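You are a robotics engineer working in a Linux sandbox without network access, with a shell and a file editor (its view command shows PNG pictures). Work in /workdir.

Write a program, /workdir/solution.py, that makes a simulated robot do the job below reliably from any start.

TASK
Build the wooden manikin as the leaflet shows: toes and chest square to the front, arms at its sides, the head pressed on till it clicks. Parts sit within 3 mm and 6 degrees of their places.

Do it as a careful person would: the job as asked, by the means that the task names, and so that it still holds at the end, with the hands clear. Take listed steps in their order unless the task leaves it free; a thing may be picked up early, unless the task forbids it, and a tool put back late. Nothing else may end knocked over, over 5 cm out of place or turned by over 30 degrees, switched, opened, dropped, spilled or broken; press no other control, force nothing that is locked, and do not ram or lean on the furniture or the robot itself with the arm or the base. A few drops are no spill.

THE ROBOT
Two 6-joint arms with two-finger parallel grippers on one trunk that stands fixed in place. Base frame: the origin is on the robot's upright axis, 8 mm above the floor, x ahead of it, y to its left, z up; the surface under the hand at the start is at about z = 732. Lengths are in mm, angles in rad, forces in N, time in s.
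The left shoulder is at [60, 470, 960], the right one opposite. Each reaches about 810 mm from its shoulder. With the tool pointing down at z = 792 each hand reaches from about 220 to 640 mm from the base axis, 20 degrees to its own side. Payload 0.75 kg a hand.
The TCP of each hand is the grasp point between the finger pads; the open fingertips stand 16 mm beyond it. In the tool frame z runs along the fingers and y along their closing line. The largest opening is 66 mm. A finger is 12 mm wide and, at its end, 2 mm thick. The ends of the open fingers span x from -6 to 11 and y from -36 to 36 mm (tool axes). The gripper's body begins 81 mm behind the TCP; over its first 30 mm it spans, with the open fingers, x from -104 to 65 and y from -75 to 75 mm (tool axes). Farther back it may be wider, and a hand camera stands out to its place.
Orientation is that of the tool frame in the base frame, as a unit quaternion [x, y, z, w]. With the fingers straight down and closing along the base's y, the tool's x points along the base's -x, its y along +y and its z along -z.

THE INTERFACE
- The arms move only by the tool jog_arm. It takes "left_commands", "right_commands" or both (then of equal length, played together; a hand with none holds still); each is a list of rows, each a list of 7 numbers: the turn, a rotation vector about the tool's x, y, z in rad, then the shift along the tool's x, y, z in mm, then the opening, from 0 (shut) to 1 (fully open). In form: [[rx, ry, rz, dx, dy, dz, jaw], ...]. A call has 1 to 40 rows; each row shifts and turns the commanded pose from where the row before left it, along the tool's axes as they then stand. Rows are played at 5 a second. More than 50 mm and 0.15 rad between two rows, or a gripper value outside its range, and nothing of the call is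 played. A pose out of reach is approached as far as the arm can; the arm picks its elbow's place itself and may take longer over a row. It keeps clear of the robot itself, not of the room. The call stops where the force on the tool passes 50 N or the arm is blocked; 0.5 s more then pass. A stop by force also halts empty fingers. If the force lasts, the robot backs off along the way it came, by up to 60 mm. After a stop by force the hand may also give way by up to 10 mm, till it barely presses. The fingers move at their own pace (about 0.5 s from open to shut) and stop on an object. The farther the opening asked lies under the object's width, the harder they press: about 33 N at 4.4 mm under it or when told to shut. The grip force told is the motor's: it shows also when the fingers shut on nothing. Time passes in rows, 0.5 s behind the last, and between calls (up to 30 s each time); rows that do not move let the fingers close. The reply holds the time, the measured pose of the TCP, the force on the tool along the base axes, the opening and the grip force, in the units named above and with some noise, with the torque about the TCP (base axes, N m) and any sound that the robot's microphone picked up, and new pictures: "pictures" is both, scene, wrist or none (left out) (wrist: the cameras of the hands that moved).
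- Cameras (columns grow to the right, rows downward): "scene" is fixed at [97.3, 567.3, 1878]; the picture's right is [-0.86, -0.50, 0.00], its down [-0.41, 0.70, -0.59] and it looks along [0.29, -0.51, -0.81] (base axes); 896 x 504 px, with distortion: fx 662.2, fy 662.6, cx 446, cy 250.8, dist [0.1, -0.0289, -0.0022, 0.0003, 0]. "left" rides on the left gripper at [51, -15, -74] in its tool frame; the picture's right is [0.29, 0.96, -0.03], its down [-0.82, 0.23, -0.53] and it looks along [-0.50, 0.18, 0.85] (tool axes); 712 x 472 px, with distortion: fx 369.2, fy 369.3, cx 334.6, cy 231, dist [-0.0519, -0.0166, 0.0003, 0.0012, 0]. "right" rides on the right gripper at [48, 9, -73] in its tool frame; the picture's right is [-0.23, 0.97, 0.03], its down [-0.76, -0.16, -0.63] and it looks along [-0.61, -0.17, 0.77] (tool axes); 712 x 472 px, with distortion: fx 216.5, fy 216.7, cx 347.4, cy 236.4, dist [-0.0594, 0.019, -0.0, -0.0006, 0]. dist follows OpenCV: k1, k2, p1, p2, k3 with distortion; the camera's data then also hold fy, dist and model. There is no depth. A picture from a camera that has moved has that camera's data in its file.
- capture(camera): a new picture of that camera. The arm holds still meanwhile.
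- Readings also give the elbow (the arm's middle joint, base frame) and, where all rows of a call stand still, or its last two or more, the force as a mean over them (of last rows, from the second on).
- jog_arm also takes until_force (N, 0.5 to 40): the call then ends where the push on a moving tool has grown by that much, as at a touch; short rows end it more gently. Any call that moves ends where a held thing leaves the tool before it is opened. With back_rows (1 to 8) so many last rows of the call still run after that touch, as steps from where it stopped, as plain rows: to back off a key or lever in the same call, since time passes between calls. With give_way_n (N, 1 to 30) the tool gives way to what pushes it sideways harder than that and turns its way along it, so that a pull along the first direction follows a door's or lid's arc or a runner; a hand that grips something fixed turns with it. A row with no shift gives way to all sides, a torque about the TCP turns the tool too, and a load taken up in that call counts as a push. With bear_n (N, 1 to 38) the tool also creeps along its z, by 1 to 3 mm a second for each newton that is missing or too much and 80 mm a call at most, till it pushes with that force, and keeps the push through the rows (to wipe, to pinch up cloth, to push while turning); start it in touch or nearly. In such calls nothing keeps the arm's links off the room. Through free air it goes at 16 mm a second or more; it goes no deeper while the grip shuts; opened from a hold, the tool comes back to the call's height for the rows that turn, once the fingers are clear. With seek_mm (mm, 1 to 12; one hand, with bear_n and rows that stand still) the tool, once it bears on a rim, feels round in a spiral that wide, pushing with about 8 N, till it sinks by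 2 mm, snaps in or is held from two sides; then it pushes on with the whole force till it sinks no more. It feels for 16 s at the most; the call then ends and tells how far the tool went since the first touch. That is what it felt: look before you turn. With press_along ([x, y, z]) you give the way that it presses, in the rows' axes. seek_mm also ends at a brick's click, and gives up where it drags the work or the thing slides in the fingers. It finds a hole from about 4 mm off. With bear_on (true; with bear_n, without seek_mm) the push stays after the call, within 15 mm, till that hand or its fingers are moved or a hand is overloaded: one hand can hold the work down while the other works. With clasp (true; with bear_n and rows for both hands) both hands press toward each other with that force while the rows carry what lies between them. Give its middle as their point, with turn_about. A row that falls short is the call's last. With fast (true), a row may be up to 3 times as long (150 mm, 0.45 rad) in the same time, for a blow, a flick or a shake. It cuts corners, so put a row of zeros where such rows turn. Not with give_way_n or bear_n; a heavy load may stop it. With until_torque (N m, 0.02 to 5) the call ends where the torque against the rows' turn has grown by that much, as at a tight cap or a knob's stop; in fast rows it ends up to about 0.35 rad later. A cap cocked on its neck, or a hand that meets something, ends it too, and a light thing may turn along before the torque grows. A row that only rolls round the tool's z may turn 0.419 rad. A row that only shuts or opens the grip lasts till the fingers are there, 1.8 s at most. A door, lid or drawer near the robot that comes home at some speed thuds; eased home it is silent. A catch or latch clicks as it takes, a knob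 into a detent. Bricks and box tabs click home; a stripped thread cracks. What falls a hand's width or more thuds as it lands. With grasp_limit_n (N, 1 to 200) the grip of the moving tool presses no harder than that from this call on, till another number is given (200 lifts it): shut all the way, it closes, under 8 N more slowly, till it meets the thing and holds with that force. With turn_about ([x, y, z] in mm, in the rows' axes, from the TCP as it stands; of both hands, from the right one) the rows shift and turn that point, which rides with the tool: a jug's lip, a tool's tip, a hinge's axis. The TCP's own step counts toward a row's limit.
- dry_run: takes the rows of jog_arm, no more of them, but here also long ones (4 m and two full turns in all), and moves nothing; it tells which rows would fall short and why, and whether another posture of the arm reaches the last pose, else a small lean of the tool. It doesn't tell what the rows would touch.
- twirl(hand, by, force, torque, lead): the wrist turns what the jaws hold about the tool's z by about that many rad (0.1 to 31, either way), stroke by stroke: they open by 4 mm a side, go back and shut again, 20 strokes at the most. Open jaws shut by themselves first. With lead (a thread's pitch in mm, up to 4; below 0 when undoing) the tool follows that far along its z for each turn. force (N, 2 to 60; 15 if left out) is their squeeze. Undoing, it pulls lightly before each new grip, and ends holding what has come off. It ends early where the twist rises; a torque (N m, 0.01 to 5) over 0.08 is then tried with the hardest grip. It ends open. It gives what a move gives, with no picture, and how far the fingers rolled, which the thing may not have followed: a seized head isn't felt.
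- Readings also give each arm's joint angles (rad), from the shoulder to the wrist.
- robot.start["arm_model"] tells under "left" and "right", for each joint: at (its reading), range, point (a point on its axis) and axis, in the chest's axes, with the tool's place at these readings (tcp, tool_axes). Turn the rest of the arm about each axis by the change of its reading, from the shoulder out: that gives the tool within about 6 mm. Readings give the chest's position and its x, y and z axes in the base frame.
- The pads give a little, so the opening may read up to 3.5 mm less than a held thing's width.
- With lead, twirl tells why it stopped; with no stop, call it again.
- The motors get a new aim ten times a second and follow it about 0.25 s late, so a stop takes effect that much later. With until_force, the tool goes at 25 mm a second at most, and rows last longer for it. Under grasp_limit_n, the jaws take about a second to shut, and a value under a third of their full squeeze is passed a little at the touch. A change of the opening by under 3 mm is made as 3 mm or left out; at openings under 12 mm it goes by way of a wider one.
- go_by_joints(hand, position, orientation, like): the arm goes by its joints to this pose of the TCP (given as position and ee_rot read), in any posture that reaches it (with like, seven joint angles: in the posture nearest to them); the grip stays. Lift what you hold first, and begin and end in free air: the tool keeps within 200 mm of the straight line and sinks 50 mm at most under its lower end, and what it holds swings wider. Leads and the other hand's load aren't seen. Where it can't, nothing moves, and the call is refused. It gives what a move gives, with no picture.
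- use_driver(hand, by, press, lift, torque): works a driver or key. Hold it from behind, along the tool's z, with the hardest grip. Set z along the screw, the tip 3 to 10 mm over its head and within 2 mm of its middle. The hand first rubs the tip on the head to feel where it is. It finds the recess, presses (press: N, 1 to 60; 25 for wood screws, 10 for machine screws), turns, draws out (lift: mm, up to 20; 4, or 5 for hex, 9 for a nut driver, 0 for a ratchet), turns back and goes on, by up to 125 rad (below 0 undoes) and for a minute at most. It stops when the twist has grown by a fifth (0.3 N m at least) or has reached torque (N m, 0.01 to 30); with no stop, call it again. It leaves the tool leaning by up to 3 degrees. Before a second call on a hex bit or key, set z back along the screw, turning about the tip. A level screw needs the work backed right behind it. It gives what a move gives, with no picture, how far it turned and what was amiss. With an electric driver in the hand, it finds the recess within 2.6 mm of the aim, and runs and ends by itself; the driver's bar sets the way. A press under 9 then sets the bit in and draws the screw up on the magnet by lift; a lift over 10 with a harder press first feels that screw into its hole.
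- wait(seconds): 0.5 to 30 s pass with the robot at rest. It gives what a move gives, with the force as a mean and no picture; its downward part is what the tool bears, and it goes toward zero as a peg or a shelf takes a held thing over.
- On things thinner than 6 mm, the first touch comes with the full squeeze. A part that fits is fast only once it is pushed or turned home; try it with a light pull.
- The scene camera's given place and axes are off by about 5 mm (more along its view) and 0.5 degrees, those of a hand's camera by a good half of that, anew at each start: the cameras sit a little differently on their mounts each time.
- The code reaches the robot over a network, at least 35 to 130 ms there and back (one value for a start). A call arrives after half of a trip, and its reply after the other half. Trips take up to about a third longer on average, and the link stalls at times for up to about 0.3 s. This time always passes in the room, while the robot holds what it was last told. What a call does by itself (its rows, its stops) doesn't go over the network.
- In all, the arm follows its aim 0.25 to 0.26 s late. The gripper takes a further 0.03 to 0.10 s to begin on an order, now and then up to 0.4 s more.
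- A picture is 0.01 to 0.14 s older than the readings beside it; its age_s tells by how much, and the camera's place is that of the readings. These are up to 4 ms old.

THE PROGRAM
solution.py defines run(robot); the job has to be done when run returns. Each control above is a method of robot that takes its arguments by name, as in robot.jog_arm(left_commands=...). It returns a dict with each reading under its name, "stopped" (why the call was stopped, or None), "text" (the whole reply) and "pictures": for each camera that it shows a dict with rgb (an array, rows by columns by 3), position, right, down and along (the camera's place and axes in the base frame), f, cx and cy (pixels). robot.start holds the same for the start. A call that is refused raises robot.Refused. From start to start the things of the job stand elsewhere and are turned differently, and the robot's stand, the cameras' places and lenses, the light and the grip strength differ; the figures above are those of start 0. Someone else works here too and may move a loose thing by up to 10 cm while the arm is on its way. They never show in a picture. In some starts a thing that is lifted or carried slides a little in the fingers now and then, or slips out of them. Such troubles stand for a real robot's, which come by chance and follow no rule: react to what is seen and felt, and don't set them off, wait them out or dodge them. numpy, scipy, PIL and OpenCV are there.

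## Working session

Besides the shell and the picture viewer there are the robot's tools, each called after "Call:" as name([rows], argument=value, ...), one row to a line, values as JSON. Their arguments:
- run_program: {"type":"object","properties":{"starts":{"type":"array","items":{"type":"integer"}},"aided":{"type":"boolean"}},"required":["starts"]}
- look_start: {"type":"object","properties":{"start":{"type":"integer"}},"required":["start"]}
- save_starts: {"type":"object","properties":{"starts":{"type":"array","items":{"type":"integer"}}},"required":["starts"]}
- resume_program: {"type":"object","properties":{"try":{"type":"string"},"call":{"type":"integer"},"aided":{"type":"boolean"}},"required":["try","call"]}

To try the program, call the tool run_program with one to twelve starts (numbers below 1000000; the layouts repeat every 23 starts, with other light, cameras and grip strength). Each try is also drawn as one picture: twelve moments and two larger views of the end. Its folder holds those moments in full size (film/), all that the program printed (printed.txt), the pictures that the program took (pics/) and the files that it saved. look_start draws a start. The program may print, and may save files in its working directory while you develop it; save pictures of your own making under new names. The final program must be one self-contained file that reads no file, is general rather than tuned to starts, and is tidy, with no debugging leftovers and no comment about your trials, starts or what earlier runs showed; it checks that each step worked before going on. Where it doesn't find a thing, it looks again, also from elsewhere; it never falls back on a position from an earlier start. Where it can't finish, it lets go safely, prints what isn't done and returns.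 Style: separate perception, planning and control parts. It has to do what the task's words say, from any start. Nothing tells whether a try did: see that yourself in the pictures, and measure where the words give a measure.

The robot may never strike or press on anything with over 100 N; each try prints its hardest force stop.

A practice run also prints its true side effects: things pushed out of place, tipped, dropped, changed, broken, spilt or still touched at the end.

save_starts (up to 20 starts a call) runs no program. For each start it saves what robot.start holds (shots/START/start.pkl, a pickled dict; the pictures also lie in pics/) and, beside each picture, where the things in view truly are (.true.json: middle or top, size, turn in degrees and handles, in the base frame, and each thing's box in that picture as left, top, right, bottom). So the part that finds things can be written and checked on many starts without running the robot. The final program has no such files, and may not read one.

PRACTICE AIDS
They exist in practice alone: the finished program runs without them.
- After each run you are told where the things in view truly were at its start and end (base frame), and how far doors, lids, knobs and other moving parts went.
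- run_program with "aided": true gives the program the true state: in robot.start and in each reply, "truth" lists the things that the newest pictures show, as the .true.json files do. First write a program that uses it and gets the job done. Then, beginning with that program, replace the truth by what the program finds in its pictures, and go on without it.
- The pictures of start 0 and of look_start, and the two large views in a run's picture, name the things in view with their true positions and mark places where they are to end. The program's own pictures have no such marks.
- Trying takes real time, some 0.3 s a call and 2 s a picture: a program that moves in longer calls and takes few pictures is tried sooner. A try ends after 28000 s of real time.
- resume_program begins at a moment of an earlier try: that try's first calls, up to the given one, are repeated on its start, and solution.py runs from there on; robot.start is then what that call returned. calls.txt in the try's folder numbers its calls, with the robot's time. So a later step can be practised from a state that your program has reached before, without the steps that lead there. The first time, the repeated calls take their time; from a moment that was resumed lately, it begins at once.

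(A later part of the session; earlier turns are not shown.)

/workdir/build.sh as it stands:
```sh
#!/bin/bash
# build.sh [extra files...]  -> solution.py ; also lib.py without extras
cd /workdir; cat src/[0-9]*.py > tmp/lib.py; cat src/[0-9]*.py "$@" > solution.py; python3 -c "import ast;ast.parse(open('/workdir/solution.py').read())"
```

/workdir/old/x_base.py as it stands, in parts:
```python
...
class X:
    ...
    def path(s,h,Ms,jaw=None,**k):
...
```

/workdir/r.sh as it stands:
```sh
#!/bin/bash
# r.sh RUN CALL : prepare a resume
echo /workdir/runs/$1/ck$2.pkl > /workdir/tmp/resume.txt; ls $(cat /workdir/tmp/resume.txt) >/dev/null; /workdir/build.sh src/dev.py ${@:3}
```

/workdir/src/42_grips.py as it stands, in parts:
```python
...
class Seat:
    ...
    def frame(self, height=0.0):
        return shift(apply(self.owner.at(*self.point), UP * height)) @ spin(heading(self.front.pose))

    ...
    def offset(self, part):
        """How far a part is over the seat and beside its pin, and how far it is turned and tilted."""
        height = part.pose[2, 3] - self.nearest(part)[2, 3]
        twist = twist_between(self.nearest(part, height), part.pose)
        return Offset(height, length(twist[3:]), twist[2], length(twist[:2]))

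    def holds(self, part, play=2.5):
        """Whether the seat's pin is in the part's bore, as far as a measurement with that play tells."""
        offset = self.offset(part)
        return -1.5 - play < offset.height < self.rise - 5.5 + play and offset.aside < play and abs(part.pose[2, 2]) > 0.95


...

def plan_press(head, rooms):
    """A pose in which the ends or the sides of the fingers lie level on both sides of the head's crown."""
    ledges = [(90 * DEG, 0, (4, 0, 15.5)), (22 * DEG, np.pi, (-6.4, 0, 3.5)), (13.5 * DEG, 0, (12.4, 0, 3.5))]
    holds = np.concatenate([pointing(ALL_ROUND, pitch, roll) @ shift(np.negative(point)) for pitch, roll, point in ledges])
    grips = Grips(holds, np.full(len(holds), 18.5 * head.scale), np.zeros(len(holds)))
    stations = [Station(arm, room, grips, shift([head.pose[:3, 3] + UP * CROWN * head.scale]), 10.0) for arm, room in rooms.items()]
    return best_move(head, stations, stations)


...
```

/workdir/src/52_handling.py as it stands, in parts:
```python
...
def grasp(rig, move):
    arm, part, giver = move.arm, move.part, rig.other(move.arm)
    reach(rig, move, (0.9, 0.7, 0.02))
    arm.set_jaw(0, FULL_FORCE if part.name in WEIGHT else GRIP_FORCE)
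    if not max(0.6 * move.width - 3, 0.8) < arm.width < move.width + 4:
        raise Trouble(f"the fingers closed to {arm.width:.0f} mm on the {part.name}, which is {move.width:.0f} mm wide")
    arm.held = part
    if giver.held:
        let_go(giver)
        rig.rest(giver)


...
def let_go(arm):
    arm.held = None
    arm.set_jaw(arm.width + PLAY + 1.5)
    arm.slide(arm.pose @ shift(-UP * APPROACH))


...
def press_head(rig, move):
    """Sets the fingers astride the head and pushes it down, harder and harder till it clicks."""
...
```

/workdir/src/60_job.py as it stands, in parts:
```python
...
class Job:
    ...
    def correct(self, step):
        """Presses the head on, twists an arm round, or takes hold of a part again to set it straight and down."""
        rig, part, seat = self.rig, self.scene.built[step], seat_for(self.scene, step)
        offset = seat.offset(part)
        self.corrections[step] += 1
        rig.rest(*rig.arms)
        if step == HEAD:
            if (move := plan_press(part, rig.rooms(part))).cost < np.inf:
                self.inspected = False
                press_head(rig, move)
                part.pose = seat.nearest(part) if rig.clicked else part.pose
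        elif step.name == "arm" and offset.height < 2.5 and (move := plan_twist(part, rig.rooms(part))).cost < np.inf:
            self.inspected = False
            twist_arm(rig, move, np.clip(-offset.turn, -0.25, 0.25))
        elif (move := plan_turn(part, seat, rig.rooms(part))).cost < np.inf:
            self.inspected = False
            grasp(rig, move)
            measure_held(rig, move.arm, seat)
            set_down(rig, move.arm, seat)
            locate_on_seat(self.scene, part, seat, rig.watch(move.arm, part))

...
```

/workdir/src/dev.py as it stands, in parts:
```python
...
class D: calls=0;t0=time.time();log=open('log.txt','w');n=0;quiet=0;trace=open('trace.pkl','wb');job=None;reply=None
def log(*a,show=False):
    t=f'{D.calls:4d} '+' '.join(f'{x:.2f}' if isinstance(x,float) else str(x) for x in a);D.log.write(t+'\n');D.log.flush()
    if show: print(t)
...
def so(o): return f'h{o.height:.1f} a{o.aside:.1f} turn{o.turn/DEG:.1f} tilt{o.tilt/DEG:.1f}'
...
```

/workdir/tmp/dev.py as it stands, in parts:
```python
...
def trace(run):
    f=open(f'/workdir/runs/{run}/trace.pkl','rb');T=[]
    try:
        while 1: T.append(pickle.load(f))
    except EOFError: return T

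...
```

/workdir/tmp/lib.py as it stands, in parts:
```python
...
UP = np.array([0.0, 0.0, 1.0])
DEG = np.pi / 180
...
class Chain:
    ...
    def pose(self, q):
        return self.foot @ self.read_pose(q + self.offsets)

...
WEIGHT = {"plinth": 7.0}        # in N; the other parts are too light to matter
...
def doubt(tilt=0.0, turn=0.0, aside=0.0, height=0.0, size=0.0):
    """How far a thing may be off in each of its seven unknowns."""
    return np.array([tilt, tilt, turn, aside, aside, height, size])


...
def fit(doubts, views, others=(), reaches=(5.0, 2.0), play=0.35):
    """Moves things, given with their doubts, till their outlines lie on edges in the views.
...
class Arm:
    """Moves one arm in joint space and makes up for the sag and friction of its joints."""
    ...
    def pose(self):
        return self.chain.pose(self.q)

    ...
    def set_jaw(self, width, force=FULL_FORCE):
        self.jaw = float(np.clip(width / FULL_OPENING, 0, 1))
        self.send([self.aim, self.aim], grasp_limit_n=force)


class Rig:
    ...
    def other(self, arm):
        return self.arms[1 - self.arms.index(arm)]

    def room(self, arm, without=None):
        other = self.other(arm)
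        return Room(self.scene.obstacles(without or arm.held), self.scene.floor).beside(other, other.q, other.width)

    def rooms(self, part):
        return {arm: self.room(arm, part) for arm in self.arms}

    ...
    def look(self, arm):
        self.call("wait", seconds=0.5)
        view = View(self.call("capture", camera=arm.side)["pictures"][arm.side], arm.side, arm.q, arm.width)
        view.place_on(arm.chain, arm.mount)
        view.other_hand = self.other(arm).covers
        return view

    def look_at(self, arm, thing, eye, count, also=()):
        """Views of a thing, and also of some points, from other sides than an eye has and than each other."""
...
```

View /workdir/tmp/m1.png

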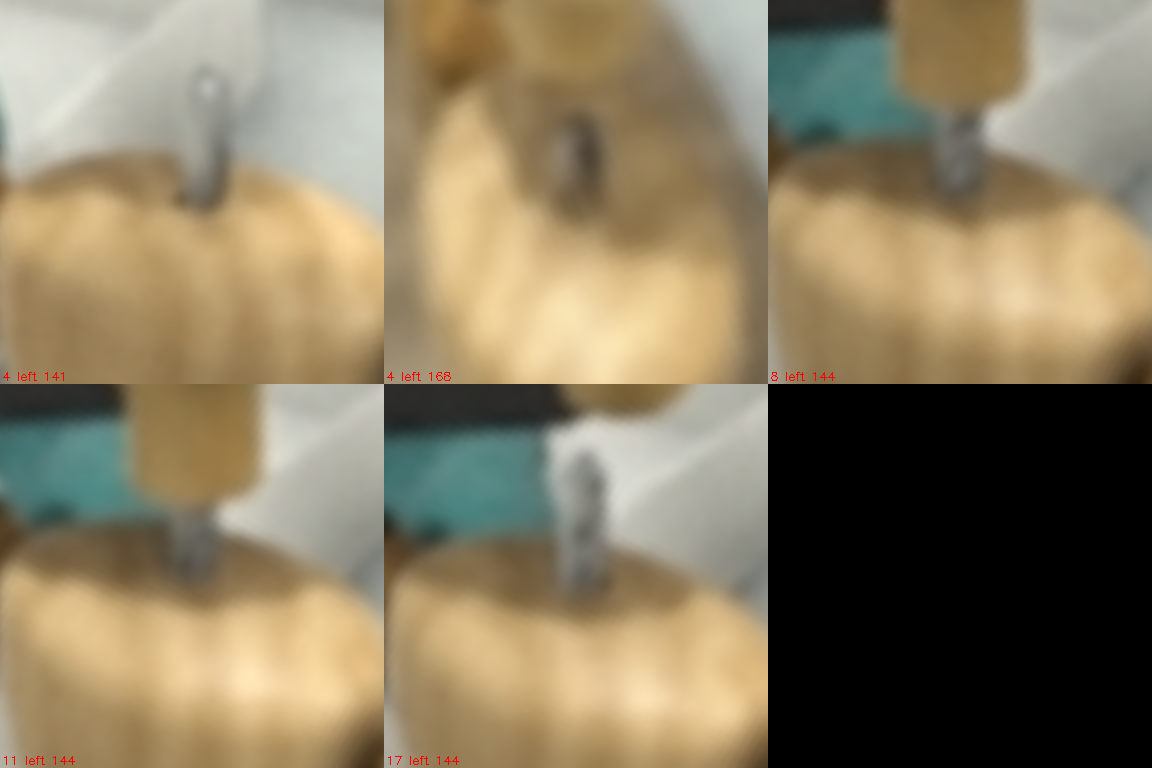

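```bash
cd /workdir/tmp && cat tr.py; for r in 036_start8 038_start14 039_start209 041_start222 041_start220 042_start220; do echo == $r; grep -n "GRASP head" -A40 ../runs/$r/log.txt | grep -v "  fit" | cut -d- -f2- | head -24 | cut -c1-150; done
```

```text
from dev import *
for t in trace(sys.argv[1]):
    if int(sys.argv[2])<=t[0]<=int(sys.argv[3]): print(t[0],f'{t[1]:.1f}','/'.join(t[3][1:4]),t[4][0],t[5],'' if t[6] is None else ((t[6]-t[5])*1e3).round().astype(int),t[8].round().astype(int),t[10],t[11][:3,3].round().astype(int))
== 036_start8
182.  766.] dir [-0.13 -0.32 -0.94] -> Step(name='head', side=0)
 848  closed 24.20 err [-0.08  0.61 -0.61]
 863  measured h24.9 a0.8 turn-0.0 tilt0.2 rise 12.10
 866  aimed h13.4 a0.5 turn-0.0 tilt0.1
 868  lowered True h9.1 a0.7 turn-0.0 tilt0.3 [0.5 1.3 3.5]
 876 SOUND heard: snap
 890 PLACED head 0 h-1.6 a0.8 turn0.0 tilt0.4 251s TRUE arm+ -1, arm- 2, chest 0, shin+ 2, shin- -1
 890 CHECKPOINT 1565.50 252s cpu 3s
 926 CORRECT arm 1 h0.3 a0.8 turn-2.7 tilt4.0 TRUE arm+ -1, arm- 2, chest 0, shin+ 2, shin- -1
 926 TWIST right 2.67 cost 3.5 dir [-0.1   0.   -0.99] [ 0. -1.  0.]
 939  reached [0.02 0.1  0.57]
 944 CORRECT arm -1 h0.3 a0.7 turn1.6 tilt3.9 TRUE arm+ 2, arm- 3, chest -1, shin+ 2, shin- -1
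 947 TWIST right -1.58 cost 3.2 dir [-0.1   0.   -0.99] [ 0. -1. -0.]
 966  reached [0.46 0.35 0.4 ]
 971 INSPECTED False arm+ 1.6, arm- 0.7, chest -1.0, shin+ 1.0, shin- -0.7 TRUE arm+ 0, arm- 1, chest -2, shin+ 2, shin- -1
 971 CHECKPOINT 1721.50 424s cpu 7s
1007 CORRECT arm -1 h0.3 a0.6 turn-1.0 tilt3.9 TRUE arm+ 0, arm- 1, chest -2, shin+ 2, shin- -1
1007 TWIST right 1.04 cost 3.1 dir [-0.1   0.   -0.99] [ 0. -1. -0.]
1025  reached [0.64 0.08 0.55]
1030 INSPECTED False arm+ -0.5, arm- 2.1, chest -2.9, shin+ 2.9, shin- 0.4 TRUE arm+ 0, arm- 1, chest -3, shin+ 2, shin- -1
1030 CHECKPOINT 1830.40 531s cpu 11s
1066 CORRECT arm -1 h0.3 a0.8 turn1.4 tilt3.9 TRUE arm+ 0, arm- 1, chest -3, shin+ 2, shin- -1
1066 TWIST right -1.38 cost 3.5 dir [-0.22  0.   -0.97] [ 0. -1. -0.]
== 038_start14
== 039_start209
163.  780.] dir [ 0.16  0.08 -0.98] -> Step(name='head', side=0)
 955  closed 23.80 err [-0.18 -1.06 -0.27]
 970  measured h27.7 a1.4 turn0.0 tilt1.4 rise 12.28
 972  aimed h15.7 a0.5 turn-0.0 tilt0.2
 976  lowered True h9.6 a0.5 turn-0.0 tilt0.2 [-3.4 -6.4  0.5]
 985 SOUND heard: snap
 998 PLACED head 0 h-0.9 a0.2 turn0.0 tilt0.7 1768s 
 998 CHECKPOINT 1700.10 1768s cpu 104s
1039 CORRECT arm -1 h0.7 a0.7 turn-5.9 tilt4.1 
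1039 TWIST right 5.87 cost 3.7 dir [-0.22  0.   -0.97] [ 0. -1.  0.]
1053  reached [-0.53 -0.06 -0.85]
1057 INSPECTED False arm+ 2.5, arm- 0.5, chest 1.3, shin+ 0.1, shin- -1.5 
1057 CHECKPOINT 1823.50 1891s cpu 115s
1098 INSPECTED True arm+ 3.4, arm- -0.7, chest 1.8, shin+ 0.1, shin- -1.9 
1098 CHECKPOINT 1907.50 1963s cpu 126s
1098 CHECKPOINT 1907.50 1963s cpu 126s
== 041_start222
147.  754.] dir [ 0.09 -0.14 -0.99] -> Step(name='head', side=0)
1326  closed 22.00 err [ 0.2  -0.25  0.8 ]
1341  measured h23.5 a0.9 turn0.0 tilt1.8 rise 11.20
1344  aimed h12.4 a0.4 turn-0.0 tilt0.4
1345  lowered True h9.5 a0.5 turn0.0 tilt0.1 [-2.1  0.3  1.1]
1350 SOUND heard: snap
1363 PLACED head 0 h-0.2 a0.4 turn-0.0 tilt0.4 2536s 
1363 CHECKPOINT 2441.20 2536s cpu 146s
1404 INSPECTED True arm+ -2.1, arm- 0.7, chest -0.6, shin+ -0.3, shin- 0.9 
1404 CHECKPOINT 2534.30 2613s cpu 155s
1404 CHECKPOINT 2534.30 2613s cpu 155s
1404 END 2613s
== 041_start220
194.  753.] dir [-0.23  0.15 -0.96] -> Step(name='head', side=0)
1167  closed 23.10 err [ 1.01 -0.38 -0.12]
1182  measured h23.0 a0.8 turn-0.0 tilt1.3 rise 11.47
1184  aimed h13.7 a0.2 turn-0.0 tilt0.1
1188  lowered True h9.4 a0.3 turn0.0 tilt0.4 [ 2.  -0.2  6.6]
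1215 TROUBLE the head is not seen where it should be fetch deliver locate_on_seat require_seen
1272 PLACED head 0 h6.0 a0.9 turn0.0 tilt4.3 2476s 
1272 FOUND
1272 CHECKPOINT 2427.50 2477s cpu 122s
1310 CORRECT arm -1 h0.4 a0.7 turn4.7 tilt4.0 
1310 TWIST right -4.73 cost 3.8 dir [-0.22 -0.   -0.97] [-0. -1. -0.]
1327  reached [0.18 0.   0.17]
1331 CORRECT arm 1 h0.6 a0.5 turn-24.3 tilt4.0 
1334 TWIST right 14.32 cost 6.5 dir [-0.22  0.   -0.97] [-0. -1.  0.]
1347  reached [ 0.49 -0.   -0.24]
1354 CORRECT head 0 h6.5 a0.4 turn0.0 tilt3.7 
204.  992.] dir [-0.05 -0.03 -1.  ] -> Step(name='head', side=0)
1371  closed 21.80 err [-0.19  0.22 -0.19]
1381  measured h6.8 a0.6 turn-0.0 tilt2.7 rise 11.47
1406 TROUBLE the head is not seen where it should be inspect correct locate_on_seat require_seen
1463 FOUND
1463 CHECKPOINT 2780.50 2937s cpu 138s
1501 TROUBLE the head is no longer on the figure inspect
1558 FOUND
== 042_start220
194.  753.] dir [-0.23  0.15 -0.96] -> Step(name='head', side=0)
1167  closed 23.10 err [ 0.3  -0.18 -0.15]
1182  measured h24.0 a1.8 turn-0.0 tilt1.2 rise 11.47
1185  aimed h12.7 a0.4 turn0.0 tilt0.2
1190  lowered True h9.3 a0.4 turn-0.0 tilt0.1 [2.1 1.4 5.5]
1197  lowered True h4.2 a1.1 turn-0.0 tilt0.2 [1.9 0.6 6.6]
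1198 SOUND heard: thud
1209 TROUBLE the head is not seen where it should be fetch deliver locate_on_seat require_seen
1266 FOUND head0.70
1266 CHECKPOINT 2414.90 1902s cpu 8s
321.  744.] dir [-0.02  0.26 -0.97] -> Step(name='head', side=0)
1281  closed 23.10 err [-0.12  0.2   0.26]
1296  measured h21.9 a1.4 turn0.0 tilt0.8 rise 11.47
1299  aimed h13.6 a0.4 turn-0.0 tilt0.3
1305  lowered True h9.3 a0.2 turn0.0 tilt0.2 [-0.8 -1.6  6.5]
1312  lowered True h4.5 a0.5 turn-0.0 tilt0.0 [2.5 0.3 8. ]
1313 SOUND heard: thud
1314 SOUND heard: thud
1324 TROUBLE the head is not seen where it should be fetch deliver locate_on_seat require_seen
1384 FOUND
1384 CHECKPOINT 2618.60 2236s cpu 23s
1384 TROUBLE the head is not found fetch
1441 FOUND
1441 CHECKPOINT 2727.30 2335s cpu 34s
```

```bash
cd /workdir/tmp && cat > z2.py <<'E'
from dev import *
for r,c0,h0,a,b in (('036_start8',868,9.1,864,878),('039_start209',976,9.6,971,987),('041_start222',1345,9.5,1342,1352),('041_start220',1188,9.4,1183,1199),('042_start220',1190,9.3,1184,1198),('042_start220',1305,9.3,1298,1313)):
    T={t[0]:t for t in trace(r)};p0=T[c0][11];print(r,'tool z',p0[:3,2],'y',p0[:3,1])
    for c in range(a,b+1):
        if c in T:
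            t=T[c];d=t[11][:3,3]-p0[:3,3];print('  ',c,t[3][2][:9].ljust(9),f'h{h0+d[2]:5.1f}',d[:2].round(1),t[8].round().astype(int),t[10])
E
python3 z2.py
```

```text
036_start8 tool z [-0.62  0.79 -0.01] y [-0.79 -0.62 -0.01]
   864 slide     h 13.2 [0.8 0.2] [-1 -1  2] 24.2
   865 settle    h 13.1 [0.8 0.2] [1 0 2] 24.2
   866 settle    h 13.4 [0.5 0.4] [2 0 1] 24.2
   867 slide     h 10.7 [0.6 0.4] [0 0 2] 24.2
   868 slide     h  9.1 [0. 0.] [0 1 4] 24.2
   869 thread    h 60.9 [-28.3 509.8] [ 0  0 -1] 65.8
   871 press_hom h  9.1 [0. 0.] [0 1 3] 24.2
   872 slide     h  7.5 [ 0.3 -0.2] [0 1 7] 24.2
   873 press_hom h  5.0 [0.2 0. ] [ 1  2 10] 24.2
   874 press_hom h  3.7 [0.1 0.1] [ 3  0 14] 24.2
   875 press_hom h  3.2 [0.6 0.1] [-1  0 15] 24.2
   876 press_hom h -1.2 [0.3 0.1] [ 1  2 16] 24.2
   877 press_hom h -1.1 [ 0.2 -0. ] [2 2 5] 24.2
   878 let_go    h -4.2 [-1.2 -1.5] [0 1 2] 35.2
039_start209 tool z [ 0.17  0.09 -0.98] y [-0.56  0.83 -0.02]
   971 slide     h 16.6 [0.7 0.4] [5 5 2] 23.8
   972 settle    h 15.7 [ 0.4 -0.6] [4 6 2] 23.8
   973 slide     h 13.0 [-0.3  0.4] [1 1 2] 23.8
   974 slide     h 10.3 [ 0.8 -0.3] [0 1 3] 23.8
   975 slide     h  9.8 [ 0.6 -0.4] [-1  0  4] 23.8
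   976 slide     h  9.6 [0. 0.] [-3 -6  0] 23.8
   977 thread    h 59.4 [-57.3 500.6] [-1  1 -2] 65.9
   979 press_hom h  9.6 [ 0.1 -0. ] [-3 -3  1] 23.8
   980 slide     h  5.7 [1.5 1.5] [ 1  3 15] 23.4
   981 press_hom h  4.8 [1.1 0.6] [ 0  2 15] 23.4
   982 press_hom h  4.4 [ 0.5 -0. ] [ 0  2 16] 23.4
   983 press_hom h  3.3 [ 0.7 -0.9] [ 3  4 25] 23.4
   984 press_hom h  2.9 [ 1.3 -1.7] [ 1  3 25] 23.4
   985 press_hom h -2.3 [ 0.9 -2.8] [ 4  4 26] 23.0
   986 press_hom h -2.3 [ 1.2 -2.7] [-2  0  8] 23.0
   987 let_go    h -3.5 [ 1.6 -2.7] [0 1 3] 35.1
041_start222 tool z [-0.54  0.84  0.01] y [-0.84 -0.54 -0.03]
   1342 slide     h 12.5 [-0.2  0.5] [-1  1  1] 22.0
   1343 settle    h 12.4 [-0.3  0.4] [0 0 0] 22.0
   1344 settle    h 12.5 [-0.3  0.4] [-1  0  1] 22.0
   1345 slide     h  9.5 [0. 0.] [-2  0  1] 22.0
   1346 thread    h 95.8 [-95.6 496.3] [-1  1 -1] 66.0
   1348 press_hom h  9.6 [0. 0.] [1 0 2] 21.7
   1349 slide     h  5.4 [1.6 1.1] [-1 -1  5] 21.7
   1350 press_hom h -0.4 [1.1 0.5] [-3 -1  5] 21.7
   1351 press_hom h -0.3 [1.4 0.9] [-6 -2  5] 21.7
   1352 let_go    h -1.5 [2.3 1.4] [-2 -1  2] 32.8
041_start220 tool z [-0.57  0.81 -0.16] y [0.82 0.58 0.01]
   1183 slide     h 13.8 [ 0.8 -0.4] [1 1 1] 23.1
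   1184 settle    h 13.7 [0.1 0.3] [1 0 2] 23.1
   1185 slide     h 10.3 [ 0.3 -0.2] [-1  0  3] 23.1
   1186 slide     h 10.1 [0.5 0.1] [0 1 5] 23.1
   1187 slide     h 10.0 [0.5 0. ] [2 0 4] 23.1
   1188 slide     h  9.4 [0. 0.] [2 0 7] 23.1
   1189 thread    h 90.7 [-48.7 625.3] [1 0 0] 65.7
   1191 press_hom h  9.3 [ 0.1 -0.1] [0 0 6] 22.7
   1192 slide     h  8.7 [0.3 0.1] [ 0  0 10] 22.7
   1193 press_hom h  4.1 [1.2 0.5] [ 2  2 10] 22.5
   1194 press_hom h  3.2 [1.7 0.8] [ 2  1 14] 22.5
   1195 press_hom h  0.8 [1.4 0.7] [ 3  2 15] 22.3
   1196 press_hom h-18.0 [-0.9 -2.3] [2 0 1] 12.2
   1197 press_hom h-19.6 [-2.  -2.8] [2 0 2] 12.2
   1198 press_hom h-20.3 [-2.  -2.7] [0 1 5] 12.0
   1199 press_hom h-20.3 [-1.7 -3.3] [2 1 8] 12.0
042_start220 tool z [-0.57  0.81 -0.17] y [0.81 0.58 0.02]
   1184 settle    h 12.5 [-0.2  0. ] [ 2 -1  1] 23.1
   1185 settle    h 12.8 [-0.   0.1] [-2  0  1] 23.1
   1186 slide     h 10.1 [1.2 0.9] [0 0 3] 23.1
   1187 slide     h 10.2 [0.2 0.2] [ 6  1 -1] 23.1
   1188 slide     h 10.3 [-0.   0.2] [1 0 3] 23.1
   1189 slide     h  9.9 [0.1 0.4] [0 0 4] 23.1
   1190 slide     h  9.3 [0. 0.] [2 1 6] 23.1
   1191 thread    h 90.8 [-49.6 626.4] [0 0 0] 65.7
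   1193 slide     h  8.2 [0.1 1. ] [2 0 6] 22.9
   1194 slide     h  6.7 [0.2 0.9] [1 2 7] 22.7
   1195 slide     h  5.4 [-0.7  0.7] [2 0 8] 22.5
   1196 slide     h  5.2 [1.1 0.8] [-4 -1  6] 22.5
   1197 slide     h  4.3 [0.8 0.7] [2 1 7] 22.3
   1198 let_go    h  0.6 [0.2 0.1] [1 0 3] 34.2
042_start220 tool z [-0.57  0.8  -0.17] y [ 0.81  0.58 -0.  ]
   1298 settle    h 13.4 [ 0.6 -0.5] [1 0 2] 23.1
   1299 settle    h 13.6 [ 0.5 -0.1] [1 0 1] 23.1
   1300 slide     h 10.0 [ 0.3 -0.4] [2 1 4] 23.1
   1301 slide     h 10.1 [ 0.  -0.3] [-2  0  3] 23.1
   1302 slide     h  9.9 [0.6 0. ] [1 0 5] 23.1
   1303 slide     h  9.9 [0.6 0. ] [1 1 5] 23.1
   1304 slide     h  9.7 [0.2 0.1] [2 1 5] 23.1
   1305 slide     h  9.3 [0. 0.] [-1 -2  6] 23.1
   1306 thread    h 90.1 [-49.4 626.3] [ 1 -1  0] 65.7
   1308 slide     h  9.2 [ 0.1 -0.2] [1 0 7] 23.1
   1309 slide     h  8.4 [ 0.2 -0.1] [ 0  0 10] 23.1
   1310 slide     h  5.7 [1.1 0.3] [2 1 8] 22.7
   1311 slide     h  4.9 [0.8 0.2] [2 1 9] 22.7
   1312 slide     h  4.5 [0.4 0.2] [2 0 8] 22.7
   1313 let_go    h -0.3 [-1.3 -0.9] [1 0 3] 34.6
```

```bash
cd /workdir && cat tmp/ed.py && python3 - <<'E'
import sys;sys.path.insert(0,'tmp')
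import re
def sub(f,a,b):
    s=open('src/'+f).read();assert s.count(a)==1,(f,a,s.count(a));open('src/'+f,'w').write(s.replace(a,b))
sub('42_grips.py','''def plan_press(head, rooms):
    """A pose in which the ends or the sides of the fingers lie level on both sides of the head's crown."""
''','''def plan_press(head, seat, rooms):
    """A pose in which the ends or the sides of the fingers lie level on both sides of the head's crown.

    They are best before and behind it, since the figure rocks most easily that way.
    """
''')
sub('42_grips.py','''np.full(len(holds), 18.5 * head.scale), np.zeros(len(holds)))''','''np.full(len(holds), 18.5 * head.scale), 8 * (holds[:, :3, 1] @ seat.frame()[:3, 0]) ** 2)''')
sub('60_job.py','plan_press(part, rig.rooms(part))','plan_press(part, seat, rig.rooms(part))')
sub('52_handling.py','FULL_FORCE if part.name in WEIGHT else','FULL_FORCE if part.name in ("plinth", "head") else')
E
cat > src/x8.py <<'E'

def set_down(rig,arm,seat):
    part=arm.held;o=rig.other(arm);own=rig.look(arm)
    rig.look_at(o,part,own.eye,1,[part.pose[:3,3]+UP*z for z in (2,-3,-8)])
    def see(tag,keep=False):
        t=part if keep else replace(part);V=[rig.look(arm),rig.look(o)];fit({t:doubt(.08,.05,2,3)},V,[x for x in rig.scene.things if x is not part],(6.,3.,2.))
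        log(tag,D.n,arm.width,arm.force.round(1),'seen',so(seat.offset(t)),t.pose[:2,2]/DEG,t.support,show=True)
    see('start',True)
    arm.held=None;arm.set_jaw(arm.width+4);see('open',True)
    let_go(arm);see('free',True)
    move=plan_press(part,seat,{arm:rig.room(arm,part)})
    pd=Arm.push_down
    def pd2(a,q,p,f): pd(a,q,p,f);see(f'push{f}',True)
    Arm.push_down=pd2
    press_head(rig,move);see('end',True)
    raise RuntimeError
E
./r.sh 041_start220 1150 src/x8.py
```

```text
import glob
def sub(f,a,b,n=1):
    f=glob.glob(f'/workdir/src/{f}*')[0] if f[0]!='/' else f
    s=open(f).read();assert a in s,(f,a);open(f,'w').write(s.replace(a,b,n))
def between(f,a,b,new):
    f=glob.glob(f'/workdir/src/{f}*')[0] if f[0]!='/' else f
    s=open(f).read();i=s.index(a);j=s.index(b,i) if b else len(s);open(f,'w').write(s[:i]+new+s[j:])
```

Call:
resume_program(try="041_start220", call=1150)

```text
start 220: the program ran to its end; ended at 2752 s after 308 calls; force stops 0; side effects: none; picture: runs/044_start220/film.png
truly, at the start (base frame, mm): manikin plinth middle [313.0, -199.0, 811.0], turned 171.0 degrees; manikin shin middle [429.0, -163.0, 769.0], turned -99.0 degrees; manikin thigh middle [647.0, 117.0, 760.0], turned 7.0 degrees; manikin shin middle [402.0, 54.0, 769.0], turned -18.0 degrees; manikin thigh middle [616.0, -98.0, 760.0], turned -25.0 degrees; hip block middle [351.0, -91.0, 794.0], turned 171.0 degrees; waist ball middle [452.0, 77.0, 749.0], turned 122.0 degrees; chest block middle [328.0, 58.0, 756.0], turned -152.0 degrees; manikin arm middle [576.0, 120.0, 806.0], turned -95.0 degrees; manikin arm middle [521.0, -255.0, 806.0], turned -95.0 degrees; manikin head middle [526.0, -198.0, 753.0], turned 39.0 degrees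; manikin board middle [471.0, -73.0, 798.0], turned -95.0 degrees; teal t-shirt middle [588.0, -505.0, 769.0], its own corners (two of the hem, then the upper outer ends) [[528.0, -502.0, 738.0], [582.0, -502.0, 738.0], [613.0, -608.0, 738.0], [546.0, -423.0, 738.0]], the middle of its top edge [672.0, -522.0, 740.0], 19% lying open; folded teal t-shirt middle [651.0, 298.0, 783.0]
truly, at the end (base frame, mm): manikin plinth middle [338.0, -208.0, 813.0], turned 170.0 degrees; manikin shin middle [328.0, -196.0, 786.0], turned 171.0 degrees; manikin thigh middle [326.0, -206.0, 841.0], turned -18.0 degrees; manikin shin middle [351.0, -200.0, 786.0], turned 171.0 degrees; manikin thigh middle [349.0, -210.0, 841.0], turned 112.0 degrees; hip block middle [337.0, -209.0, 920.0], turned -10.0 degrees; waist ball middle [338.0, -209.0, 906.0], turned -101.0 degrees; chest block middle [337.0, -209.0, 936.0], turned -11.0 degrees; manikin arm middle [369.0, -215.0, 899.0], turned -7.0 degrees; manikin arm middle [307.0, -202.0, 899.0], turned 156.0 degrees; manikin head middle [460.0, -487.0, 743.0], turned -116.0 degrees; teal t-shirt middle [589.0, -505.0, 768.0], its own corners (two of the hem, then the upper outer ends) [[528.0, -502.0, 738.0], [582.0, -502.0, 738.0], [613.0, -608.0, 738.0], [546.0, -423.0, 738.0]], the middle of its top edge [672.0, -522.0, 740.0], 19% lying open
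1201 start 8 22.70 [ 1.6 -0.   4.1] seen h9.5 a0.9 turn0.0 tilt0.4 [0.35 0.22] 0.80
1202 SOUND heard: thud
1206 open 9 26.70 [1.4 0.4 1.4] seen h8.1 a2.1 turn0.0 tilt3.1 [ 3.01 -0.58] 0.29
1212 free 10 38.60 [-5.6 -0.2  0.4] seen h6.7 a4.6 turn0.0 tilt5.1 [4.69 1.86] 0.17
trouble: the head is not seen where it should be
1323 start 20 22.70 [-0.3 -0.8  3.8] seen h9.2 a0.8 turn0.0 tilt1.2 [ 0.92 -0.8 ] 0.80
1324 SOUND heard: thud
1325 SOUND heard: thud
1328 open 21 26.70 [-0.7 -0.4  1.2] seen h5.6 a3.4 turn0.0 tilt7.2 [-6.96 -1.84] 0.20
1334 free 22 37.80 [-5.5 -0.2  0.1] seen h1.0 a4.3 turn0.0 tilt4.2 [-4.19  0.61] 0.13
trouble: the head is not seen where it should be
trouble: the head is not found
trouble: the head is not found
not done: head not in place; the head has not clicked
1458 END 733s
```

```bash
cd /workdir && cat src/10_kinematics.py src/40_planning.py && sed -n '/^def fingers/,/^def between_fingers/p' src/*.py | head -70; cat tmp/dev.py | head -70; ls shots | tr '\n' ' '; ls runs/*/scene.pkl | tr '\n' ' '
```

```text
# ======================================================================================
# Kinematics
# ======================================================================================

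class Chain:
    """One arm: waist, shoulder, elbow and a three-joint wrist.

    Joint values are those that the motors read. The true angles differ from them by constant
    offsets, and the arm's foot stands a little off its place. The calibration finds both;
    "read" poses leave them out, as the robot itself does.
    """
    MOTORS = [0, 1, 3, 4, 5, 6]

    def __init__(self, model, chest):
        points = np.array(model["point"], float) + chest
        hand = np.sign(model["axis"][0][2])
        self.signs = np.array([hand, 1, 1, hand, 1, hand])
        self.low, self.high = np.sort(np.array(model["range"])[self.MOTORS].T * self.signs, axis=0)
        self.shoulder = points[1]
        self.upper = length(points[3] - points[1])
        self.fore = length(points[5] - points[3])
        self.tool = length(np.array(model["tcp"]) + chest - points[5])
        self.crank = model["at"][3] - angle_between(points[3] - points[1], points[5] - points[3])
        self.offsets, self.foot = np.zeros(6), np.eye(4)

    def correct(self, offsets, twist):
        self.offsets = offsets.copy()
        self.foot = nudged(shift(self.shoulder), twist) @ shift(-self.shoulder)

    def from_reading(self, angles):
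        return np.array(angles, float)[self.MOTORS] * self.signs

    def to_reading(self, q):
        return np.insert(q * self.signs, 2, 0.0).tolist()

    def read_frames(self, q):
        """Upper arm, forearm and tool; each link reaches along its frame's z."""
        waist = about(2, q[..., 0])
        upper, fore = waist @ about(1, q[..., 1] + self.crank), waist @ about(1, q[..., 1] + q[..., 2])
        tool = fore @ about(2, q[..., 3]) @ about(1, q[..., 4]) @ about(2, q[..., 5])
        elbow = self.shoulder + self.upper * upper[..., 2]
        tcp = elbow + self.fore * fore[..., 2] + self.tool * tool[..., 2]
        return pose_of(upper, self.shoulder), pose_of(fore, elbow), pose_of(tool, tcp)

    def frames(self, q):
        return [self.foot @ frame for frame in self.read_frames(q + self.offsets)]

    def read_pose(self, q):
        return self.read_frames(q)[2]

    def pose(self, q):
        return self.foot @ self.read_pose(q + self.offsets)

    def load(self, q):
        """The torque of the arm's own weight at the shoulder, in N m."""
        return 6.4 * np.sin(q[..., 1] + self.crank) + 3.4 * np.sin(q[..., 1] + q[..., 2])

    def jacobian(self, q, point=(0, 0, 0)):
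        """Turn of the tool and shift of a point in the tool's frame, for each joint (6 x 6)."""
        _, fore, tool = self.read_frames(q)
        wrist = apply(fore, UP * self.fore)
        axes = np.array([UP, fore[:3, 1], fore[:3, 1], fore[:3, 2], (fore @ spin(q[3]))[:3, 1], tool[:3, 2]])
        pivots = np.array([self.shoulder, self.shoulder, fore[:3, 3], wrist, wrist, wrist])
        return np.vstack([axes.T, np.cross(axes, apply(tool, np.asarray(point)) - pivots).T])

    def solve_read(self, pose):
        """Joint values for read poses, elbow up and wrist bent forward; NaN if out of reach."""
        wrist = pose[..., :3, 3] - self.tool * pose[..., :3, 2] - self.shoulder
        cosine = (length(wrist) ** 2 - self.upper ** 2 - self.fore ** 2) / (2 * self.upper * self.fore)
        fold = np.where(np.abs(cosine) < 1, np.arccos(np.clip(cosine, -1, 1)), np.nan)
        waist = np.arctan2(wrist[..., 1], wrist[..., 0])
        shoulder = (np.arctan2(length(wrist[..., :2]), wrist[..., 2]) - self.crank
                    - np.arctan2(self.fore * np.sin(fold), self.upper + self.fore * np.cos(fold)))
        elbow = fold + self.crank
        rest = np.swapaxes(about(2, waist) @ about(1, shoulder + elbow), -1, -2) @ pose[..., :3, :3]
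        return np.stack([waist, shoulder, elbow,
                         np.arctan2(rest[..., 1, 2], rest[..., 0, 2]),
                         np.arccos(np.clip(rest[..., 2, 2], -1, 1)),
                         np.arctan2(rest[..., 2, 1], -rest[..., 2, 0])], axis=-1)

    def solve(self, pose):
        return self.solve_read(inverse(self.foot) @ pose) - self.offsets

    def approach(self, q, pose):
        """The joint values within limits that come closest to a pose near the one at q."""
        low, high = np.maximum(self.low, [-9, -9, self.crank + 0.2, -9, 0.17, -9]) + 0.003, self.high - 0.003
        weight = np.repeat([30.0, 1.0], 3)
        for _ in range(2):
            rows = np.vstack([weight[:, None] * self.jacobian(q + self.offsets), 1.5 * np.eye(6)])
            q = q + lsq_linear(rows, np.r_[weight * twist_between(self.pose(q), pose), np.zeros(6)], (low - q, high - q), "bvls").x
        return q

    def within_limits(self, q, margin=0.06):
        """Whether joints are in range, with elbow and wrist bent and the wrist off the waist's axis."""
        stretched = (q[..., 2] < self.crank + 0.2 + margin) | (q[..., 4] < 0.17 + margin)
        out = self.upper * np.sin(q[..., 1] + self.crank) + self.fore * np.sin(q[..., 1] + q[..., 2])
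        return np.all((q > self.low + margin) & (q < self.high - margin), axis=-1) & ~stretched & (out > 120 + 200 * margin)


# ======================================================================================
# Planning: free space and views
# ======================================================================================

class Room:
    """What an arm has to keep clear of: points on things, the surface below and the trunk."""
    PLENTY, TRUNK_FRONT = 30.0, 120.0

    def __init__(self, points, floor):
        self.points, self.floor, self.tree = points, floor, cKDTree(points, balanced_tree=False)

    def beside(self, arm, q, width):
        """The same room with another arm in it."""
        return Room(np.concatenate([self.points, arm_points(arm, q, width)]), self.floor)

    def gaps(self, solids, poses, least=-np.inf):
        """The smallest gap of solids at each of some poses; the search ends once one is under least."""
        poses = poses.reshape(-1, 4, 4)
        gaps = np.full(len(poses), self.PLENTY)
        for solid in solids:
            if solid not in LINK:
                corners = apply(poses, solid.corners)
                gaps = np.minimum(gaps, np.minimum(corners[..., 2] - self.floor(corners), corners[..., 0] - self.TRUNK_FRONT).min(axis=1))
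            if np.any(gaps < least):
                break
            middles = cKDTree(apply(poses, solid.middle[None])[:, 0])
            pairs = middles.sparse_distance_matrix(self.tree, solid.radius + max(gaps.max(), 0), output_type="ndarray")
            for index in np.unique(pairs["i"]):
                near = self.points[pairs["j"][pairs["i"] == index]]
                gaps[index] = min(gaps[index], solid.distance((near - poses[index, :3, 3]) @ poses[index, :3, :3]).min())
        return gaps

    def arm_gaps(self, arm, path, front, least=-np.inf):
        """The gaps of an arm, with the given solids in front of its hand, along a joint path."""
        upper, fore, tool = arm.chain.frames(path)
        gaps = self.gaps(front + hand_back(arm.mount), tool, least)
        if np.any(gaps < least):
            return gaps
        return np.minimum.reduce([gaps, self.gaps(LINK, upper, least), self.gaps(LINK, fore, least)])

    def is_free(self, arm, path, margin):
        return arm.chain.within_limits(path, 0.0).all() and np.all(self.arm_gaps(arm, path, arm.front, margin) >= margin)


def arm_points(arm, q, width):
    upper, fore, tool = arm.chain.frames(q)
    hand = fingers(round(min(width + PLAY, FULL_OPENING))) + hand_back(arm.mount)
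    return np.concatenate([apply(pose, coarse_skin(solid)) for pose, solids in ((upper, LINK), (fore, LINK), (tool, hand)) for solid in solids])


def joint_path(waypoints):
    """Joint values about 30 mm apart, straight in joint space from one waypoint to the next."""
    return np.concatenate([np.linspace(a, b, 2 + int(np.abs(b - a) @ [700, 700, 500, 200, 250, 110] / 30))[1:]
                           for a, b in itertools.pairwise(waypoints)])


def find_route(arm, goal, room):
    """A joint path from where the arm is to the goal, going over or round what is in the way."""
    ends = np.array([arm.q, goal])
    tight, places = room.arm_gaps(arm, ends, arm.front) - 2, arm.chain.pose(ends)[:, :3, 3]
    chance = np.random.default_rng(0)
    for attempt in range(150):
        lift = 0.1 * (attempt % 7)
        vias = ends + lift * np.array([0, -1, 0.4 * (attempt // 7 % 3), 0, 0, 0])
        vias += chance.normal(0, 0.5 * lift, vias.shape) * (attempt >= 21)
        vias[:, 4] = np.maximum(vias[:, 4], ends[:, 4].clip(max=0.25))
        path = joint_path([arm.q, *vias[:2 * (lift > 0)], goal])
        away = length(arm.chain.pose(path)[:, None, :3, 3] - places)
        if room.is_free(arm, path, (tight + 0.2 * np.maximum(away - 40, 0)).min(axis=1).clip(max=25 - 0.1 * attempt)):
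            return path
    raise NoWay(f"the {arm.side} arm finds no free way")


def rest_posture(arm):
    return arm.chain.solve_read(shift(arm.chain.shoulder) @ spin(-0.25 * np.sign(arm.chain.shoulder[1]))
                                @ shift([250, 0, 120]) @ pointing(0, 1.4, 0))


def strain(arm, q, margin=0.06):
    """How awkward postures are; infinite for those that the arm can't take."""
    chain = arm.chain
    cost = (0.4 * q[..., 3] ** 2 + 4 * np.maximum(0.7 - q[..., 4], 0) + 3 * np.maximum(chain.crank + 0.7 - q[..., 2], 0)
            + 4 * np.maximum(0.3 - np.minimum(q - chain.low, chain.high - q), 0).sum(axis=-1))
    return np.where(chain.within_limits(q, margin) & (np.abs(q[..., 3]) < 2.5 - 5 * margin), cost, np.inf)


def shortest_tour(start, postures):
    tour, left = [start], list(postures)
    while left:
        tour.append(left.pop(int(np.argmin(np.abs(left - tour[-1]) @ [2, 2, 2, 1, 1, 1]))))
    return tour[1:]


def survey_postures(arm, targets, pitches, distances, room, chance):
    """One posture for each target that looks at it within the given ranges, all as unlike as can be."""
    chosen, count = [], 400
    for target in targets:
        azimuth = np.arctan2(*(target - arm.chain.shoulder)[1::-1]) + chance.uniform(-1.5, 1.5, count)
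        poses = (shift(target) @ pointing(azimuth, chance.uniform(*pitches, count), chance.uniform(-3, 3, count))
                 @ shift(np.outer(chance.uniform(*distances, count), [0.2, 0, -1])))
        q = arm.chain.solve(poses[(poses[:, 0, 3] > 180) & (np.abs(poses[:, 1, 3]) < 480)])
        q = q[strain(arm, q) < 3]
        if chosen:
            q = q[np.argsort(-length((q[:, None] - chosen) * [3, 2, 2, 1, 2, 0.5]).min(axis=1))]
        chosen += itertools.islice((one for one in q if room.is_free(arm, one, 29)), 1)
    return shortest_tour(arm.q, chosen)


def view_postures(arm, probes, covers, earlier, room):
    """Postures, best first, that show some points from near by, and not as the earlier eyes saw them."""
    target = probes.mean(axis=0)
    azimuth, pitch, roll, distance = combinations_of(full_turn(24), np.arange(0.0, 1.5, 0.2), full_turn(6), [55, 85, 125, 180, 280])
    poses = shift(target) @ pointing(azimuth, pitch, roll) @ shift(np.outer(distance, [0.3, 0, -1]))
    q, eyes = arm.chain.solve(poses), (poses @ arm.mount)[:, :3, 3]
    rays = unit(eyes - target)
    merit = np.mean([~hidden(probe, eyes, covers) for probe in probes], axis=0) ** 2 * (rays[:, 2] > -0.1)
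    merit *= (0.15 + np.min([length(np.cross(rays, unit(eye - target))) for eye in earlier] + [length(rays[:, :2])], axis=0))
    merit /= length(eyes - target) * (1 + 0.1 * strain(arm, q) + 0.03 * np.nansum(np.abs(q - arm.q), axis=1))
    return (q[index] for index in np.argsort(-merit) if merit[index] > 0 and room.is_free(arm, q[index], 22))


def fingers(width):
    return [Solid(np.array([(x, side * (width / 2 + y), z) for xs, ys, z in FINGER_SECTIONS for x in xs for y in ys]))
            for side in (1, -1)]


def between_fingers(points):
import os;os.environ["OPENBLAS_NUM_THREADS"]="1"
import sys,pickle,time,glob,os; sys.path.insert(0,'/workdir/tmp')
from lib import *
import lib
from plot import plot,mont
np.set_printoptions(precision=2,suppress=True,linewidth=170)
def load(name):
    def conv(o):
        if isinstance(o,list): return [conv(a) for a in o]
        if isinstance(o,dict):
            if '__c' in o:
                v=object.__new__(getattr(lib,o['__c']));v.__dict__.update({k:conv(a) for k,a in o.items()})
                if o['__c']=='Chain' and 'foot' not in o: v.foot=np.eye(4)
                if o['__c']=='View': v.other_hand=[(P,fingers(round(w))+PALM,1.5) for P,w in o.get('oh',[])]
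                return v
            return {k:conv(v) for k,v in o.items()}
        return o
    return conv(pickle.load(open(name,'rb')))
def ortho(view,origin,ex,ey,xr,yr,k=4,grid=10,gain=None):
    """picture of the plane through origin spanned by ex (right), ey (up)"""
    X,Y=np.meshgrid(np.arange(xr[0],xr[1],1/k),np.arange(yr[1],yr[0],-1/k))
    px=view.project(origin+X[...,None]*ex+Y[...,None]*ey).astype(np.float32)
    im=cv2.remap(view.rgb[...,::-1].copy(),px[...,0],px[...,1],cv2.INTER_CUBIC)
    if gain: im=(255*(im/255.)**gain).astype(np.uint8)
    if grid:
        o=im.copy()
        for x in np.arange(np.ceil(xr[0]/grid),xr[1]/grid)*grid:
            cv2.line(o,(int((x-xr[0])*k),0),(int((x-xr[0])*k),9999),(255,255,0) if x else (0,0,255))
            if x%(2*grid)==0: cv2.putText(im,f'{x:g}',(int((x-xr[0])*k)+1,10),0,.33,(255,0,0))
        for y in np.arange(np.ceil(yr[0]/grid),yr[1]/grid)*grid:
            cv2.line(o,(0,int((yr[1]-y)*k)),(9999,int((yr[1]-y)*k)),(255,255,0) if y else (0,0,255))
            if y%(2*grid)==0: cv2.putText(im,f'{y:g}',(1,int((yr[1]-y)*k)-1),0,.33,(255,0,0))
        im=cv2.addWeighted(im,.75,o,.25,0)
    return im
def facing(v,c,half=(35,35),k=4,grid=10,up=UP,gain=None):
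    a=unit(c-v.eye);ex=unit(np.cross(a,up));return ortho(v,c,ex,np.cross(ex,a),(-half[0],half[0]),(-half[1],half[1]),k,grid,gain)
def label(im,t): cv2.putText(im,str(t),(2,im.shape[0]-4),0,.4,(0,0,255));return im

def overlay(v,ths,c=None,half=(35,35),k=5,up=UP,gain=None,hide=True):
    c=ths[0].middle if c is None else c
    a=unit(c-v.eye);ex=unit(np.cross(a,up));ey=np.cross(ex,a)
    im=ortho(v,c,ex,ey,(-half[0],half[0]),(-half[1],half[1]),k,0,gain)
    for t in ths:
        p,o=t.shape.outline(apply(inverse(t.pose),v.eye));p=apply(t.pose,p)
        h=hidden(v.eye,p+.7*unit(v.eye-p),v.hands+[(u.pose,u.shape.solids,0) for u in ths if u is not t]) if hide else np.zeros(len(p),bool)
        r=p-v.eye;p=v.eye+r*((c-v.eye)@a/(r@a))[:,None]-c
        for x,y,hh in zip((p@ex+half[0])*k,(half[1]-p@ey)*k,h):
            if not hh and 0<=y<im.shape[0]-1 and 0<=x<im.shape[1]-1: im[int(y):int(y)+2,int(x):int(x)+2]=(255,0,0)
    return im
SURVEYS={0:'020_start0',2:'022_start2',13:'022_start13',14:'022_start14',15:'022_start15',16:'022_start16',20:'022_start20',133:'021_start133',137:'021_start137'}
def survey(s): return load(f'/workdir/runs/{SURVEYS[s]}/survey.pkl')
def true_things(s,b):
    from truth import things
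    TT=things(s%23);T=[t for t in TT if 'board' in t['name']][0];B=b.pose@inverse(shift(np.array(T['centre'])-UP*T['size'][2]/2)@spin(T['yaw']*DEG))
    return [(t['name'].replace('manikin ','').split()[0],apply(B,np.array(t['centre'])),t['yaw'],t['tilt']) for t in TT if 'centre' in t and 'yaw' in t]
def boxc(t): c=t.shape.corners;return apply(t.pose,(c.min(0)+c.max(0))/2)
cv2.setNumThreads(1)

def _vs(s,d):
    s.__dict__.update(d)
    if 'png' in d: s.rgb=cv2.imdecode(d['png'],1);s.other_hand=[(p,[Solid(c) for c in so],m) for p,so,m in d['oh']]
View.__setstate__=_vs
def pk(run,name): return pickle.load(open(f'/workdir/runs/{run}/{name}'+('' if name.endswith('.pkl') else '.pkl'),'rb'))
def getfit(run,n):
    d,before,ids,others,reaches=pk(run,f'fit{n}');return d,before,[pk(run,i) for i in ids],others,reaches
def grid(rows,name='/workdir/tmp/m1.png'):
    rows=[np.hstack(r) for r in rows];w=max(r.shape[1] for r in rows);cv2.imwrite(name,np.vstack([np.pad(r,((0,0),(0,w-r.shape[1]),(0,0))) for r in rows]))
def trace(run):
    f=open(f'/workdir/runs/{run}/trace.pkl','rb');T=[]
    try:
0 1 10 100014 11 12 13 14 15 16 17 18 19 2 20 21 22 23 24 25 3 36 37 38 39 4 46 47 48 5 6 60 7 8 9 runs/023_start0/scene.pkl runs/023_start14/scene.pkl runs/026_start0/scene.pkl runs/026_start4/scene.pkl runs/027_start0/scene.pkl runs/031_start4/scene.pkl runs/031_start8/scene.pkl runs/035_start8/scene.pkl runs/036_start8/scene.pkl runs/037_start14/scene.pkl runs/037_start2/scene.pkl runs/039_start209/scene.pkl runs/039_start220/scene.pkl runs/041_start220/scene.pkl runs/041_start222/scene.pkl runs/042_start220/scene.pkl runs/044_start220/scene.pkl 
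```

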